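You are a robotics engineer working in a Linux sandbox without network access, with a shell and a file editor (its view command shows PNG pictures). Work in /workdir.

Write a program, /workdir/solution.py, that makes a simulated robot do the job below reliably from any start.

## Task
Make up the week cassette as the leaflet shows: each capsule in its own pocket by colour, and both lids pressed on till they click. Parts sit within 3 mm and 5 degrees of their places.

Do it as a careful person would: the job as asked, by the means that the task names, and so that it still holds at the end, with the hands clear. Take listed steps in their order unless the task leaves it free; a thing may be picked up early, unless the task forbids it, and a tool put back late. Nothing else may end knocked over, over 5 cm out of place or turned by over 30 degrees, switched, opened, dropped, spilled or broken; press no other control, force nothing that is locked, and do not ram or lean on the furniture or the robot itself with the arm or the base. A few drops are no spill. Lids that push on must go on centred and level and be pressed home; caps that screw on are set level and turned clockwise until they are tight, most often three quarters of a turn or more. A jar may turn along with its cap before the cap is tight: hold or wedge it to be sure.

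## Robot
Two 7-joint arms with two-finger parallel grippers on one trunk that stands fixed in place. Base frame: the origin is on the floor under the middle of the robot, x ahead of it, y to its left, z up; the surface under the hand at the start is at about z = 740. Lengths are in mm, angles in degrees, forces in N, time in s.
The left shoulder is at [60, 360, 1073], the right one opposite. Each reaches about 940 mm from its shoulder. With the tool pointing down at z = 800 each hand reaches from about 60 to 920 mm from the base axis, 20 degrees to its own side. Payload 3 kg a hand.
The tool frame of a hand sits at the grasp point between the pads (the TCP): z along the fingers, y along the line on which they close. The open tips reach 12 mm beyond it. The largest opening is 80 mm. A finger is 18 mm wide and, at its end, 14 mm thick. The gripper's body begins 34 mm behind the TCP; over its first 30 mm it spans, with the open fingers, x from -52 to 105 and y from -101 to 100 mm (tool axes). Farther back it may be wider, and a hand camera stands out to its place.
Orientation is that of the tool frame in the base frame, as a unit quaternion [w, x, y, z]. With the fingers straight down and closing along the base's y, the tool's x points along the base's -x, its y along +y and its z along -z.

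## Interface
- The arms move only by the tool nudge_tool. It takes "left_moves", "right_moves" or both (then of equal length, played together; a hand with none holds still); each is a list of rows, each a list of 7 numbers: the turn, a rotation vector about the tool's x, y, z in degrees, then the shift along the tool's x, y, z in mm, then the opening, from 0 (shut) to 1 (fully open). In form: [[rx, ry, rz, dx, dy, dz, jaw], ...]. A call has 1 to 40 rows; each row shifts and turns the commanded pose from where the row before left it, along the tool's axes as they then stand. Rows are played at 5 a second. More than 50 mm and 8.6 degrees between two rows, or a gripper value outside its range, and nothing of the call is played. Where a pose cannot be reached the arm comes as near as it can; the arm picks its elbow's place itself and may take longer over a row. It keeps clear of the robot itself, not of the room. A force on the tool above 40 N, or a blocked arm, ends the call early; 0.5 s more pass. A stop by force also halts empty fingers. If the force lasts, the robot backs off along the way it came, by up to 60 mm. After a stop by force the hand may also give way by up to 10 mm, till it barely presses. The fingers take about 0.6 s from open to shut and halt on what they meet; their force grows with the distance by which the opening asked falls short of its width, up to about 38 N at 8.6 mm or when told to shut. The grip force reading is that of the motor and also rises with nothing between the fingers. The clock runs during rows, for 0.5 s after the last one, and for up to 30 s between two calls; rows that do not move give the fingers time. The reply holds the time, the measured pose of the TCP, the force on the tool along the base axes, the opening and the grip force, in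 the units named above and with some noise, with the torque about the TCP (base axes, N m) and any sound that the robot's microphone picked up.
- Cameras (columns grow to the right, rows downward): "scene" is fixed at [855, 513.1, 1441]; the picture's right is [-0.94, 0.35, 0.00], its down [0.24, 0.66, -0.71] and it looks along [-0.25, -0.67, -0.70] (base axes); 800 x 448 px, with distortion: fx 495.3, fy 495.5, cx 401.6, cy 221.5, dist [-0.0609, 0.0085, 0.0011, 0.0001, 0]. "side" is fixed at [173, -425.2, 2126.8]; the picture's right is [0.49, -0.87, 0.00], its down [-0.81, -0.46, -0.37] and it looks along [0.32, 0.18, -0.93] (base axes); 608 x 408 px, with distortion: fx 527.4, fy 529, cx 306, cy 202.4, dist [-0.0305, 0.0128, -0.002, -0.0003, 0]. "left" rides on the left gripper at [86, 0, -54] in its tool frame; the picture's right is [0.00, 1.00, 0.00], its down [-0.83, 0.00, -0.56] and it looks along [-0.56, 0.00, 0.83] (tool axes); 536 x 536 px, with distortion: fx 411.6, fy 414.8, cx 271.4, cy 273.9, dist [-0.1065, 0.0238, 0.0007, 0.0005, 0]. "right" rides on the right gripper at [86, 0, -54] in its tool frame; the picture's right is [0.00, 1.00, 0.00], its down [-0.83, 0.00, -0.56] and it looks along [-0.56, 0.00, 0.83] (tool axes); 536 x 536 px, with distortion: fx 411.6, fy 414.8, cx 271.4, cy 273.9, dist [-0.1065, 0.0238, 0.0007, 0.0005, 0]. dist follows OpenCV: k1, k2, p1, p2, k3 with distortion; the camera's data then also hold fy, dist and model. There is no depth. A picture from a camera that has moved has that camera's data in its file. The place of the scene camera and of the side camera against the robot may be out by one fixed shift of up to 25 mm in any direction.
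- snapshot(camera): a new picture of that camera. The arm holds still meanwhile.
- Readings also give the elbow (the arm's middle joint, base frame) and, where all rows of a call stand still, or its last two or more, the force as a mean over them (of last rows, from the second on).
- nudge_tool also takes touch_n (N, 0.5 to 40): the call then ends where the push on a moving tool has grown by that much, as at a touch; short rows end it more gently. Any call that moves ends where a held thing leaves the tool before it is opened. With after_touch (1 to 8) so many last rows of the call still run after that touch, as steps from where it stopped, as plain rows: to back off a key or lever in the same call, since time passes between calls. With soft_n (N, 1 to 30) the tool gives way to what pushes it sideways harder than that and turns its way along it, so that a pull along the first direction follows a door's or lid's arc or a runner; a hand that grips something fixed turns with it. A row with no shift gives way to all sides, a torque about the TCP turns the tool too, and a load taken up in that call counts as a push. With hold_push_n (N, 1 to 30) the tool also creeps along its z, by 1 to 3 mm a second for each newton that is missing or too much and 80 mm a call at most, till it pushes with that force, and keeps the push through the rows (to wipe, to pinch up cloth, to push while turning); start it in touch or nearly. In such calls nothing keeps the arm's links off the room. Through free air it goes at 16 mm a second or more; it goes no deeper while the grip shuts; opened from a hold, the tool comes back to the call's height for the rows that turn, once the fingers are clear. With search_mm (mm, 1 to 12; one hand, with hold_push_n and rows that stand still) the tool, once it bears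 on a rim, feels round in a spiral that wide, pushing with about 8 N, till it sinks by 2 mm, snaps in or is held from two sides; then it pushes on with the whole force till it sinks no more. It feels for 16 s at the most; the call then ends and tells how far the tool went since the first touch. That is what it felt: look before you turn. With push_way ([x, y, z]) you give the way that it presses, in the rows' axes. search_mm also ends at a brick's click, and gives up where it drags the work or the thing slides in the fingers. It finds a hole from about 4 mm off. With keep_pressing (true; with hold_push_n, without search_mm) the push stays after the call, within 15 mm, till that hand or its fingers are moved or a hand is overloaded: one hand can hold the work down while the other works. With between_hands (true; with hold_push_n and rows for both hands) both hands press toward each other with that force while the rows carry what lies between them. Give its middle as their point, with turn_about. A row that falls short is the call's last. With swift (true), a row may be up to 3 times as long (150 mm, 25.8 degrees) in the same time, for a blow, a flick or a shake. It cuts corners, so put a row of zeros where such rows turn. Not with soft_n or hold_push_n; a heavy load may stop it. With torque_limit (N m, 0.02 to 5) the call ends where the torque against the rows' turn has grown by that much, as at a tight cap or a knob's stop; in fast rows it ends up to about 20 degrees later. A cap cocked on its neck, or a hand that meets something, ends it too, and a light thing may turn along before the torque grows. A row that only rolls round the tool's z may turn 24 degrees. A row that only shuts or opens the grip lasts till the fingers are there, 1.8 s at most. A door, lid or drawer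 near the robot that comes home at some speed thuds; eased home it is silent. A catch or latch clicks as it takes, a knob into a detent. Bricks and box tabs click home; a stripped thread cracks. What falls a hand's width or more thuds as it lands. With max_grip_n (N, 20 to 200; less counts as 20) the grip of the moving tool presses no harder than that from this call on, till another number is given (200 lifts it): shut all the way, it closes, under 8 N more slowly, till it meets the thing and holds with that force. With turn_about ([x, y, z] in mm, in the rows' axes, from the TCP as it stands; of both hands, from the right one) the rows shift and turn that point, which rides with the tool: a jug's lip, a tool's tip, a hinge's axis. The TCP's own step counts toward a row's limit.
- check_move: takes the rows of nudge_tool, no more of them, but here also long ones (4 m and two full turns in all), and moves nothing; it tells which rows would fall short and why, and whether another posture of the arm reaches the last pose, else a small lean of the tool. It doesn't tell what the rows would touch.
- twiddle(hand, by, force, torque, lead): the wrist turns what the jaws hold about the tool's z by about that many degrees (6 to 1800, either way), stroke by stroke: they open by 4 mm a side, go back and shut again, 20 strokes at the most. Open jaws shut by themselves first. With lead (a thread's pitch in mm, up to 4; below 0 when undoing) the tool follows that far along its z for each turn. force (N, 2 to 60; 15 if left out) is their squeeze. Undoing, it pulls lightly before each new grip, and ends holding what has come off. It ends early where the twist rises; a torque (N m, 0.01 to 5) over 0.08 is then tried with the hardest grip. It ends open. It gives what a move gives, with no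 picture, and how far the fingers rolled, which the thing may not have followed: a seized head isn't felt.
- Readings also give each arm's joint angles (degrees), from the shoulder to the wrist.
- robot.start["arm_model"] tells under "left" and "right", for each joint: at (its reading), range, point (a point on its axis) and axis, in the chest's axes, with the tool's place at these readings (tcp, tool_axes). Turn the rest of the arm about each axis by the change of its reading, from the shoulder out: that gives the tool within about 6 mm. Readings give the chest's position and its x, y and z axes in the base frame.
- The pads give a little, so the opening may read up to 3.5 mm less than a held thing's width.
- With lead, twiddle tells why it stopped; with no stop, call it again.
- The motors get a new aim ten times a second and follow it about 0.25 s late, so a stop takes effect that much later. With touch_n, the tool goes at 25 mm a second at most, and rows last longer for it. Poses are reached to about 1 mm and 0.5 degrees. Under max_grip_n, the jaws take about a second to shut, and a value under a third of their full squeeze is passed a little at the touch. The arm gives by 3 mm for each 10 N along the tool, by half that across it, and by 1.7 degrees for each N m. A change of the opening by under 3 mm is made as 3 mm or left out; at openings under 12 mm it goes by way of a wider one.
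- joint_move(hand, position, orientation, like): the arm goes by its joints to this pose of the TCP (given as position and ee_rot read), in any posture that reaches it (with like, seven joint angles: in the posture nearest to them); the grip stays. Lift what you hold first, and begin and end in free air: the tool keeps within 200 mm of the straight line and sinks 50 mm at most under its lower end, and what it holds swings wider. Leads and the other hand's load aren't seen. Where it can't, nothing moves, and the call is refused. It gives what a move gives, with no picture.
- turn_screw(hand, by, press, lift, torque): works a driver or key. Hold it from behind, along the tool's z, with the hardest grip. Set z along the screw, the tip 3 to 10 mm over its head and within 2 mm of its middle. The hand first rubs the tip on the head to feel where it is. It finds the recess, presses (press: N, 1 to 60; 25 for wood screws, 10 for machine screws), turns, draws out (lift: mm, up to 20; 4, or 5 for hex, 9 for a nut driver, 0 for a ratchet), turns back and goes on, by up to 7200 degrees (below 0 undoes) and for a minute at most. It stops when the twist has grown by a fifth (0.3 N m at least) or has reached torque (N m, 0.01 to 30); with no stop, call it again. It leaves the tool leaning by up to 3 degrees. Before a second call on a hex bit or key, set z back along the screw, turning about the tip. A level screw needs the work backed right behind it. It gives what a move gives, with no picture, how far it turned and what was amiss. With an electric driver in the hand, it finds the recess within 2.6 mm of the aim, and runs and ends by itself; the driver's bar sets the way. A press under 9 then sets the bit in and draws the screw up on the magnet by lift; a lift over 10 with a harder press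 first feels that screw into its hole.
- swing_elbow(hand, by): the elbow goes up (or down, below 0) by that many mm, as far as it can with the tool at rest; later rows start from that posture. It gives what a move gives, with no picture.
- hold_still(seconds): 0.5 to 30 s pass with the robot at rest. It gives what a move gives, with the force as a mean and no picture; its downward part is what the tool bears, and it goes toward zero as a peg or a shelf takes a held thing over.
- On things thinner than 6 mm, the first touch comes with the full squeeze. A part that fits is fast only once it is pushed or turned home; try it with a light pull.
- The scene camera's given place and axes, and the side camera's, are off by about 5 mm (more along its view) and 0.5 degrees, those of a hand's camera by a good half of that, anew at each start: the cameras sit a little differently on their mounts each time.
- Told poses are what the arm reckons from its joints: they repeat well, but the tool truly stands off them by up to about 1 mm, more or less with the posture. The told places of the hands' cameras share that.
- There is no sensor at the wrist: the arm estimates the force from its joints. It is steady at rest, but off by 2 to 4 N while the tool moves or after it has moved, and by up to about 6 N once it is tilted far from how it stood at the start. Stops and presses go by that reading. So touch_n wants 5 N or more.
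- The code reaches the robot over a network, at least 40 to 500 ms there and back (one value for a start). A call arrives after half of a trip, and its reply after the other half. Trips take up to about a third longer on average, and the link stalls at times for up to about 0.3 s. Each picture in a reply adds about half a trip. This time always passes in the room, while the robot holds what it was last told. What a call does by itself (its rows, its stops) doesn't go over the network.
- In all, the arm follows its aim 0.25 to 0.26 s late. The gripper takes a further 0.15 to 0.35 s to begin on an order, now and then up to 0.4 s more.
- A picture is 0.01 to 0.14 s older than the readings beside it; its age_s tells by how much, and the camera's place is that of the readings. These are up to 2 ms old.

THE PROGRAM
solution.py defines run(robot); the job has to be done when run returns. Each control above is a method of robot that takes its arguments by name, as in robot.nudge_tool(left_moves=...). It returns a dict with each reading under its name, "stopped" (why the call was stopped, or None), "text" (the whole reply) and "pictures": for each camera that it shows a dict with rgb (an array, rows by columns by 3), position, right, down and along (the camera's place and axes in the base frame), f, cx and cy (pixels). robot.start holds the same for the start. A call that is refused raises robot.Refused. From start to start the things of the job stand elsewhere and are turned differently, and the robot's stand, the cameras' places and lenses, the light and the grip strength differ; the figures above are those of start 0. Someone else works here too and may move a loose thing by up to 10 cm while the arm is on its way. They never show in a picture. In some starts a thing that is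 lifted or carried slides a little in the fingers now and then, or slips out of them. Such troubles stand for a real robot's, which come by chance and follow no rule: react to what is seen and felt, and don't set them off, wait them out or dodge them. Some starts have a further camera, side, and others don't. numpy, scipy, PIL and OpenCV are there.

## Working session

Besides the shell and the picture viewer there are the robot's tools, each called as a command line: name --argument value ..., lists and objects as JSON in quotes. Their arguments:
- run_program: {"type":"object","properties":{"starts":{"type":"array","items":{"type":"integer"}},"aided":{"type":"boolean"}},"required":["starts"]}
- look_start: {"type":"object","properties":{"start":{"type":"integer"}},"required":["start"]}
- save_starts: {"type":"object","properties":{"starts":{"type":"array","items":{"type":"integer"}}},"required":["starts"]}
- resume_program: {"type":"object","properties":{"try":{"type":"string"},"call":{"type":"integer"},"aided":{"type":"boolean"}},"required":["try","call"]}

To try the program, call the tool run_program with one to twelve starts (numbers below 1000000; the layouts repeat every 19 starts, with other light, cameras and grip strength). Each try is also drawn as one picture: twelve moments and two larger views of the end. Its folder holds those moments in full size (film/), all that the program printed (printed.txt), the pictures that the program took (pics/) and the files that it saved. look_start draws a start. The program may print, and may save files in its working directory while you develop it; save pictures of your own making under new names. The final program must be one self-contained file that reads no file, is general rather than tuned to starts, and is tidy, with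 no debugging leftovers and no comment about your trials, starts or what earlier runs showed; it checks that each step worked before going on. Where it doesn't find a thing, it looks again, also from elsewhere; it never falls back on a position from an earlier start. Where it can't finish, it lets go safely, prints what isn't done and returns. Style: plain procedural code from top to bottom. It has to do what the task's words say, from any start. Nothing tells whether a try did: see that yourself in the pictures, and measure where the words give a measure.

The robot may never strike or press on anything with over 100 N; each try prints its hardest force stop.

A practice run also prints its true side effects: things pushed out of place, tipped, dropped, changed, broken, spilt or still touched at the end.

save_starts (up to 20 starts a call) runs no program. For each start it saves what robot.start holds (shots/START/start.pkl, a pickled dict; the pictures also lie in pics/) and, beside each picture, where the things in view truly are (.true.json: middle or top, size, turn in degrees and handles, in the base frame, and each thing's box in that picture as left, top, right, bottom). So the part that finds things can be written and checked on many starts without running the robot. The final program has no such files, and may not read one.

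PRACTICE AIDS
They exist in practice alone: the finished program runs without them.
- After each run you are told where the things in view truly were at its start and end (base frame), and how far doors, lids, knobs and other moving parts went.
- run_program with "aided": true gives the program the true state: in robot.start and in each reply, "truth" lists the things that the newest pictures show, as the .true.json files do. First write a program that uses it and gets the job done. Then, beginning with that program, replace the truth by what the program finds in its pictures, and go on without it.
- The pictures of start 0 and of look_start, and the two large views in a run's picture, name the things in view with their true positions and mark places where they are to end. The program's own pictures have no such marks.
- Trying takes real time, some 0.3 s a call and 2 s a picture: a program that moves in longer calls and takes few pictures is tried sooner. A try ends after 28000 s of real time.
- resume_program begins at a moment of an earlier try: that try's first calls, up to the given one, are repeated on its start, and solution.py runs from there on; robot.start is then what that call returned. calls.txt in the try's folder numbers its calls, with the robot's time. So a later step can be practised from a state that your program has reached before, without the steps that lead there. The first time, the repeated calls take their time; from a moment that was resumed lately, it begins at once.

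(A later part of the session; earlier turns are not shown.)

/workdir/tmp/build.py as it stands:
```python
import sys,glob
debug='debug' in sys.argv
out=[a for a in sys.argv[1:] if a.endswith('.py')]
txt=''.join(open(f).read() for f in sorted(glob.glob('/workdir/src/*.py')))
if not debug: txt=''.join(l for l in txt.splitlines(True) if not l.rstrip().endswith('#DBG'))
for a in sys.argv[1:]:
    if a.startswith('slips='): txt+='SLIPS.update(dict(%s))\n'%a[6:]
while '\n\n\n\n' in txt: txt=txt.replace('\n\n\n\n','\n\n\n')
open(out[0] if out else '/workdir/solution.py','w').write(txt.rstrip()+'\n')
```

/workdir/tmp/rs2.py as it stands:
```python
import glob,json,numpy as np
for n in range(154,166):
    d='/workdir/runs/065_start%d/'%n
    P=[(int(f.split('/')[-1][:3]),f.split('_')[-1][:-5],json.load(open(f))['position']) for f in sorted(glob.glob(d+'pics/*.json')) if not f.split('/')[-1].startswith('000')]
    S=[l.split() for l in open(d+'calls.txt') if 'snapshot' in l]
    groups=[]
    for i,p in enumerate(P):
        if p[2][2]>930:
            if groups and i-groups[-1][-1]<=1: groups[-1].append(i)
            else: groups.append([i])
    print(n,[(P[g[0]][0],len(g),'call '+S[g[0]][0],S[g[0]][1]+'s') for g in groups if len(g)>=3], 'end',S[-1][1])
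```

```bash
cd /workdir && python3 tmp/ends3.py 066 tmp/end066.txt; cat tmp/ends3.py; ls runs | tail -15
```

```text
import sys,glob,json,cv2,numpy as np
run,file=sys.argv[1],sys.argv[2]
ends={int(l.split()[0]):list(map(float,l.split()[1:4])) for l in open(file)}
tiles=[]
for n,(x,y,yaw) in ends.items():
    d='runs/%s_start%d/'%(run,n); im=cv2.imread(sorted(glob.glob(d+'film/*.png'))[-1])
    c=json.load(open(d+'pics/000_scene.json')); R=np.array([c['right'],c['down'],c['along']]); h0,w0=cv2.imread(d+'pics/000_scene.png').shape[:2]
    s=min(im.shape[1]/w0,im.shape[0]/h0); ox=(im.shape[1]-s*w0)/2; oy=(im.shape[0]-s*h0)/2
    u,v=np.meshgrid(np.linspace(-135,135,400),np.linspace(92,-92,272)); a=np.radians(yaw)
    P=np.stack([x+u*np.cos(a)-v*np.sin(a),y+u*np.sin(a)+v*np.cos(a),u*0+764],-1)
    q=(P-c['position'])@R.T; px,py=q[...,0]/q[...,2],q[...,1]/q[...,2]; r2=px**2+py**2; k=1+c['dist'][0]*r2+c['dist'][1]*r2**2
    t=cv2.remap(im,(ox+s*(c['f']*px*k+c['cx'])).astype('f4'),(oy+s*(c['fy']*py*k+c['cy'])).astype('f4'),cv2.INTER_CUBIC)
    cv2.putText(t,str(n),(4,18),0,.6,(0,255,255),2); tiles.append(t)
while len(tiles)%3: tiles.append(tiles[0]*0)
cv2.imwrite('tmp/o.png',np.vstack([np.hstack(tiles[i:i+3]) for i in range(0,len(tiles),3)]))
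065_start163
065_start164
065_start165
066_start159
066_start166
066_start167
066_start168
066_start169
066_start170
066_start171
066_start172
066_start173
066_start174
066_start175
066_start176
```

View /workdir/tmp/o.png

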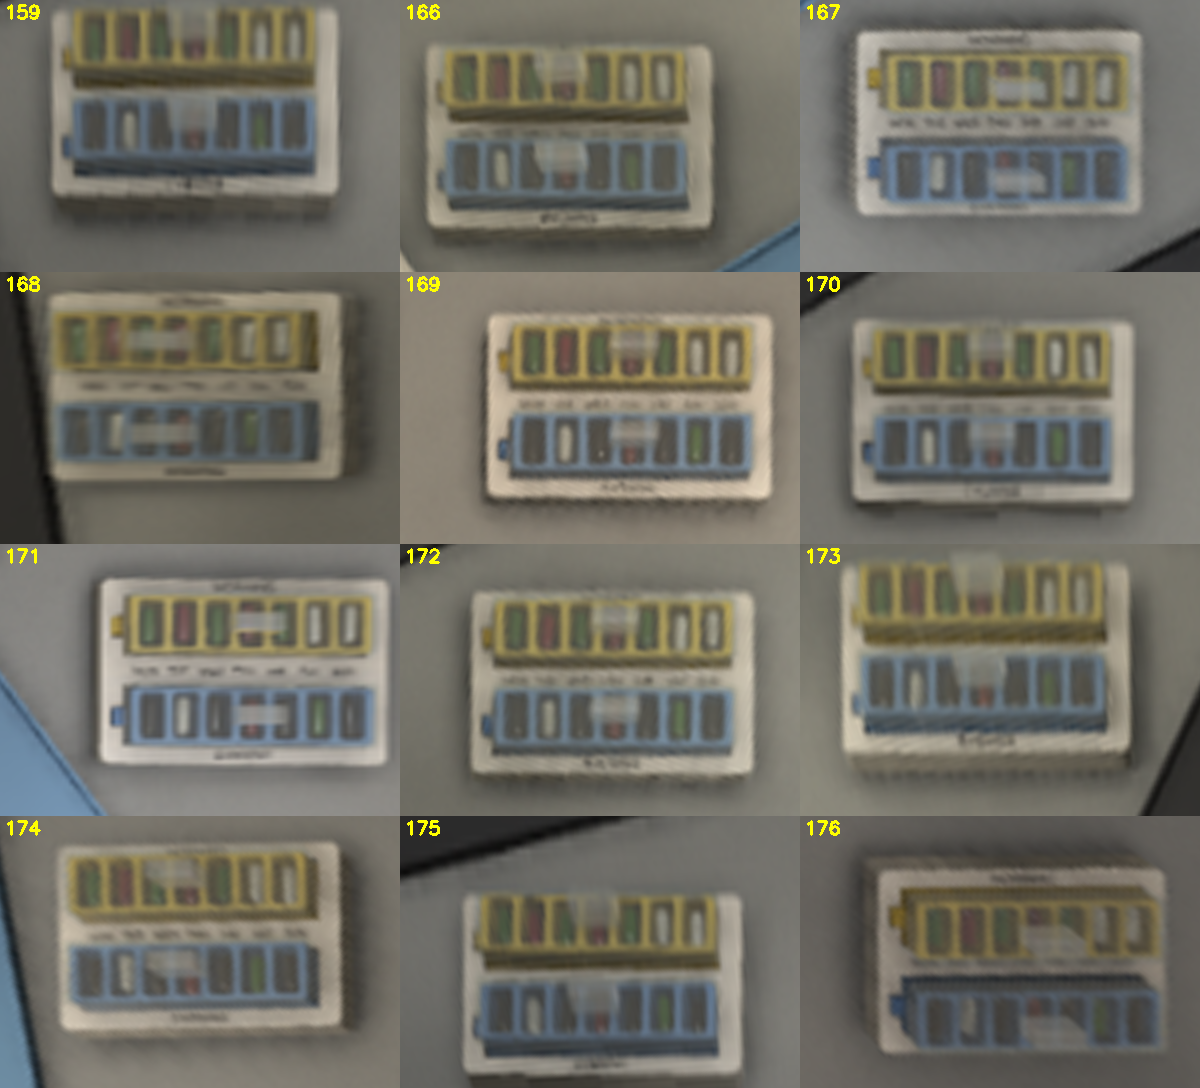

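```bash
cd /workdir; sed -e 's/range(154,166)/[159]+list(range(166,177))/; s/065_/066_/' tmp/rs2.py > tmp/rs3.py; python3 tmp/rs3.py; for n in 159 $(seq 166 176); do echo "$n $(wc -l < runs/066_start$n/calls.txt) $(cat runs/066_start$n/printed.txt | head -c 300)"; done; cat tmp/why.py; cat tmp/ends2.py
```

```text
159 [(5, 11, 'call 4', '6.6s'), (374, 9, 'call 331', '630.8s')] end 913.8
166 [(5, 11, 'call 4', '6.7s'), (129, 9, 'call 105', '224.5s'), (317, 9, 'call 277', '582.2s')] end 1145.3
167 [(5, 11, 'call 4', '5.7s'), (190, 9, 'call 160', '304.7s')] end 943.0
168 [(4, 11, 'call 4', '4.9s')] end 768.8
169 [(5, 20, 'call 4', '6.3s'), (449, 9, 'call 406', '776.5s')] end 1072.1
170 [(5, 11, 'call 4', '5.8s'), (319, 9, 'call 279', '545.3s')] end 947.7
171 [(4, 11, 'call 4', '4.7s'), (590, 9, 'call 541', '920.9s')] end 1045.6
172 [(5, 11, 'call 4', '6.6s'), (70, 9, 'call 55', '123.3s')] end 1143.8
173 [(5, 11, 'call 4', '5.6s')] end 778.5
174 [(5, 11, 'call 4', '6.2s')] end 803.1
175 [(5, 11, 'call 4', '5.8s'), (431, 9, 'call 388', '648.5s')] end 814.6
176 [(5, 11, 'call 4', '6.5s')] end 837.3
159 505 The cassette is made up and both lids have clicked.
166 608 The cassette is made up and both lids have clicked.
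167 525 The cassette is made up and both lids have clicked.
168 486 The cassette is made up and both lids have clicked.
169 590 The cassette is made up and both lids have clicked.
170 523 The cassette is made up and both lids have clicked.
171 636 The cassette is made up and both lids have clicked.
172 580 The cassette is made up and both lids have clicked.
173 458 The cassette is made up and both lids have clicked.
174 472 The cassette is made up and both lids have clicked.
175 501 The cassette is made up and both lids have clicked.
176 469 The cassette is made up and both lids have clicked.
import sys,glob,cv2,numpy as np
run=sys.argv[1]; rows=[]
for a in sys.argv[2:]:
    n,p=map(int,a.split(':')); fs=sorted(glob.glob('runs/%s_start%d/pics/*.png'%(run,n)))
    i=[k for k,f in enumerate(fs) if int(f.split('/')[-1][:3])==p][0]
    row=[]
    for f in fs[i-4:i]+fs[i+4:i+5]:
        t=cv2.resize(cv2.imread(f),(250,250),interpolation=cv2.INTER_AREA); cv2.putText(t,'%d %s'%(n,f.split('/')[-1][:5]),(4,18),0,.6,(0,255,255),2); row.append(t)
    rows.append(np.hstack(row))
cv2.imwrite('tmp/o.png',np.vstack(rows))
import sys,glob,json,cv2,numpy as np
# last hand picture + last scene frame of each try
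run,file=sys.argv[1],sys.argv[2]; sel=list(map(int,sys.argv[3:]))
ends={int(l.split()[0]):list(map(float,l.split()[1:4])) for l in open(file)}
tiles=[]
for n,(x,y,yaw) in ends.items():
    if sel and n not in sel: continue
    d='runs/%s_start%d/'%(run,n)
    f=sorted(glob.glob(d+'pics/*.png'))[-2:]
    row=[cv2.resize(cv2.imread(g),(380,380),interpolation=cv2.INTER_AREA) for g in f]
    t=np.hstack(row); cv2.putText(t,str(n),(4,18),0,.6,(0,255,255),2); tiles.append(t)
cv2.imwrite('tmp/o.png',np.vstack([np.hstack(tiles[i:i+2]) for i in range(0,len(tiles),2)]))
```

```bash
cd /workdir && python3 tmp/why.py 066 159:374 166:129 166:317 167:190 169:449 && cp tmp/o.png tmp/o1.png && python3 tmp/why.py 066 170:319 171:590 172:70 175:431 && cp tmp/o.png tmp/o2.png
```

```text
(no output)
```

View /workdir/tmp/o1.png

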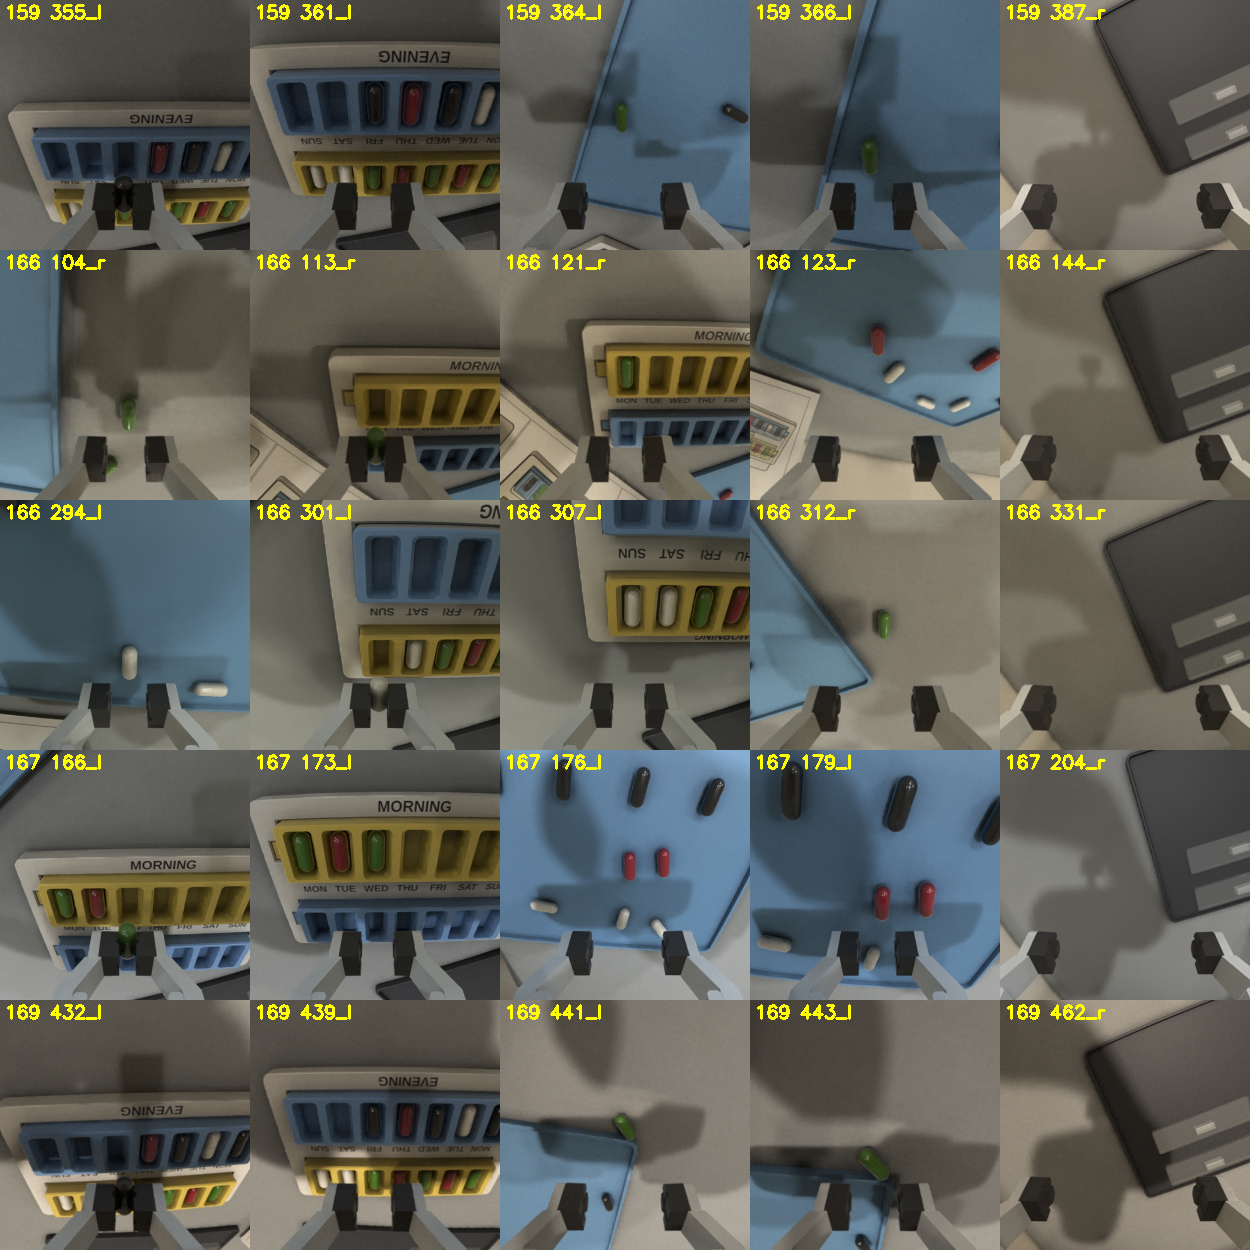

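View /workdir/tmp/o2.png

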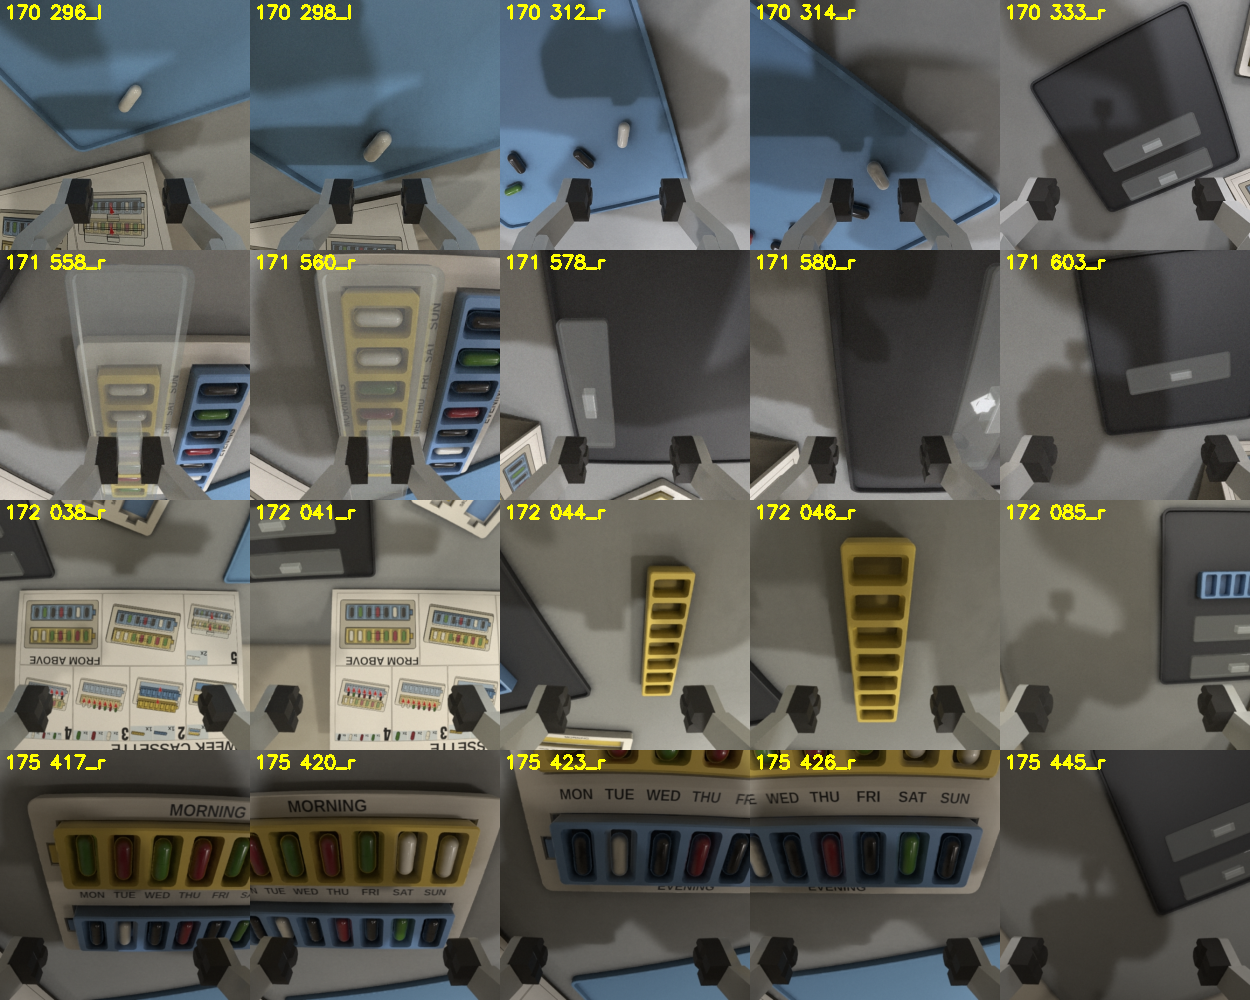

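```bash
cd /workdir && ls runs/066_start171/pics/*.png | tail -42 | xargs -n1 basename | tr '\n' ' '; echo; sed -n '490,640p' runs/066_start171/calls.txt | cut -c1-90 | tail -85
```

```text
506_right.png 509_right.png 513_right.png 516_right.png 519_right.png 522_right.png 525_right.png 528_right.png 531_right.png 541_right.png 544_right.png 548_right.png 550_right.png 556_right.png 558_right.png 560_right.png 578_right.png 580_right.png 590_left.png 593_left.png 596_left.png 600_right.png 603_right.png 606_right.png 609_right.png 612_right.png 616_right.png 618_right.png 620_right.png 623_right.png 626_right.png 629_right.png 633_right.png 636_right.png 645_right.png 648_right.png 651_right.png 654_right.png 656_right.png 662_right.png 664_right.png 666_right.png 
552 934.7 s nudge_tool
553 935.5 s nudge_tool
554 935.6 s snapshot
555 938.2 s nudge_tool
556 939.0 s nudge_tool
557 939.1 s snapshot
558 941.7 s nudge_tool
559 942.5 s nudge_tool
560 942.6 s snapshot
561 944.8 s nudge_tool
562 945.6 s nudge_tool
563 945.7 s snapshot
564 948.1 s nudge_tool
565 948.9 s nudge_tool
566 949.0 s snapshot
567 982.9 s nudge_tool
568 983.0 s snapshot
569 984.9 s nudge_tool
570 985.0 s snapshot
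571 986.8 s nudge_tool
572 990.4 s nudge_tool
573 990.5 s snapshot
574 991.9 s nudge_tool
575 993.3 s nudge_tool
576 993.4 s snapshot
577 994.8 s nudge_tool
578 996.2 s nudge_tool
579 996.4 s snapshot
580 997.8 s nudge_tool
581 999.2 s nudge_tool
582 999.3 s snapshot
583 1000.7 s nudge_tool
584 1002.1 s nudge_tool
585 1002.2 s snapshot
586 1006.4 s nudge_tool
587 1007.4 s nudge_tool
588 1009.2 s nudge_tool
589 1010.2 s nudge_tool
590 1012.6 s nudge_tool
591 1014.6 s nudge_tool
592 1016.0 s nudge_tool
593 1017.8 s nudge_tool
594 1017.9 s snapshot
595 1019.3 s nudge_tool
596 1020.7 s nudge_tool
597 1020.8 s snapshot
598 1022.2 s nudge_tool
599 1023.6 s nudge_tool
600 1023.7 s snapshot
601 1025.1 s nudge_tool
602 1028.0 s nudge_tool
603 1028.1 s snapshot
604 1029.9 s nudge_tool
605 1030.0 s snapshot
606 1032.5 s nudge_tool
607 1033.6 s nudge_tool
608 1036.0 s nudge_tool
609 1038.2 s nudge_tool
610 1039.6 s nudge_tool
611 1039.7 s snapshot
612 1044.1 s nudge_tool
613 1044.2 s snapshot
614 1045.5 s nudge_tool
615 1045.6 s snapshot
616 1047.7 s nudge_tool
617 1048.7 s nudge_tool
618 1049.7 s nudge_tool
619 1050.7 s nudge_tool
620 1051.9 s nudge_tool
621 1052.9 s nudge_tool
622 1058.3 s nudge_tool
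623 1059.7 s nudge_tool
624 1061.1 s nudge_tool
625 1062.5 s nudge_tool
626 1063.9 s nudge_tool
627 1065.3 s nudge_tool
628 1066.7 s nudge_tool
629 1068.1 s nudge_tool
630 1069.5 s nudge_tool
631 1074.9 s nudge_tool
632 1076.5 s nudge_tool
633 1078.1 s nudge_tool
634 1079.1 s nudge_tool
635 1080.5 s nudge_tool
636 1083.5 s nudge_tool
```

```bash
cd /workdir && ls src; wc -l src/*; cat tmp/drv_caps.py | head -60; cat tmp/dev.py
```

```text
a_head.py
b_geom.py
c_view.py
d_models.py
e_search.py
f_arms.py
g_survey.py
h_parts.py
i_caps.py
j_run.py
z_debug.py
   42 src/a_head.py
   63 src/b_geom.py
  148 src/c_view.py
  112 src/d_models.py
  360 src/e_search.py
  187 src/f_arms.py
  195 src/g_survey.py
  377 src/h_parts.py
  385 src/i_caps.py
   52 src/j_run.py
   47 src/z_debug.py
 1968 total
def CAPS(work, tag):
    T = work['reading'].get('truth') or []
    c = [t for t in T if 'cassette' in t['name']]
    s = ''
    if c:
        F = pose(c[0]['centre'], c[0]['yaw']); out = {}
        for t in T:
            p = carry(inverse(F), t['centre'])
            if 'capsule' in t['name']:
                i = int(round(p[0] / 22)) + 3
                out[('M' if p[1] > 0 else 'E') + str(i)] = '%.0f,%.0f,%d' % (p[0] - 22 * (i - 3), p[1] - 30 * np.sign(p[1]), wrap(t['yaw'] - c[0]['yaw'] - 90, 180))
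            if 'strip' in t['name']: out['s' + t['name'][0]] = '%d,%d,%d,t%d' % (*t['centre'], t['tilt'])
        out['c'] = '%d,%d,%d' % tuple(c[0]['centre'])
        old = DBS.get('caps', {}); DBS['caps'] = out
        ang = lambda v: int(v.split(',')[2])
        d = [ang(v) - ang(old[k]) for k, v in out.items() if k[0] in 'ME' and k in old]
        if DBS.get('short'): return LOG(tag, 'f', np.round(work['reading']['right_force']).astype(int), 'c', out['c'][:8], 'sm', out['sm'][:8], 'dang', [a for a in d if abs(a) > 1], 'max', max(abs(ang(v)) for k, v in out.items() if k[0] in 'ME'))
        s = ' '.join('%s:%s' % (k, v) for k, v in sorted(out.items()) if old.get(k) != v)
    LOG(tag, PS(hand_pose(work, 'right')), np.array(work['reading']['right_force']), np.array(work['reading']['right_torque']), s)
# usage: dev.py RUN VIEW driver.py  -> solution.py that resumes with the state of that view; prints the call number
import sys,base64,subprocess
exec(open('/workdir/tmp/lib.py').read())
run,n,drv=sys.argv[1],int(sys.argv[2]),sys.argv[3]
e=loadviews(run)[n]; st=dict(e['state'])
calls=[l.split()[0] for l in open(f'/workdir/runs/{run}/calls.txt') if 'snapshot' in l]
def lit(o):
    if isinstance(o,np.ndarray): return 'np.array(%r)'%o.tolist()
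    if isinstance(o,dict): return '{'+','.join(f'{k!r}:{lit(v)}' for k,v in o.items())+'}'
    if isinstance(o,(list,tuple)): return ('[%s]' if isinstance(o,list) else '(%s,)')%','.join(map(lit,o))
    return repr(o) if not isinstance(o,np.generic) else repr(o.item())
subprocess.run(['python3','/workdir/tmp/build.py','debug'])
open('/workdir/solution.py','a').write(f'''

def run(robot):
    work = dict(robot=robot, reading=robot.start, busy={e['hand']!r}, opening={{h: robot.start[h + '_width'] for h in SIDES}}, capsules=[], misses=[], doubts=[], closed=set(), heard='',
                shoulder={{h: np.array([60., 360. * SIDES[h], 1073.]) for h in SIDES}},
                plan={{'morning': 'green red green red green white white'.split(), 'evening': 'black white black red black green black'.split()}})
    work.update({lit(st)})
    HOOK(work)
    drive(work, {e['hand']!r})

'''+open(drv).read())
print('resume',run,'call',calls[n-1],'hand',e['hand'])
```

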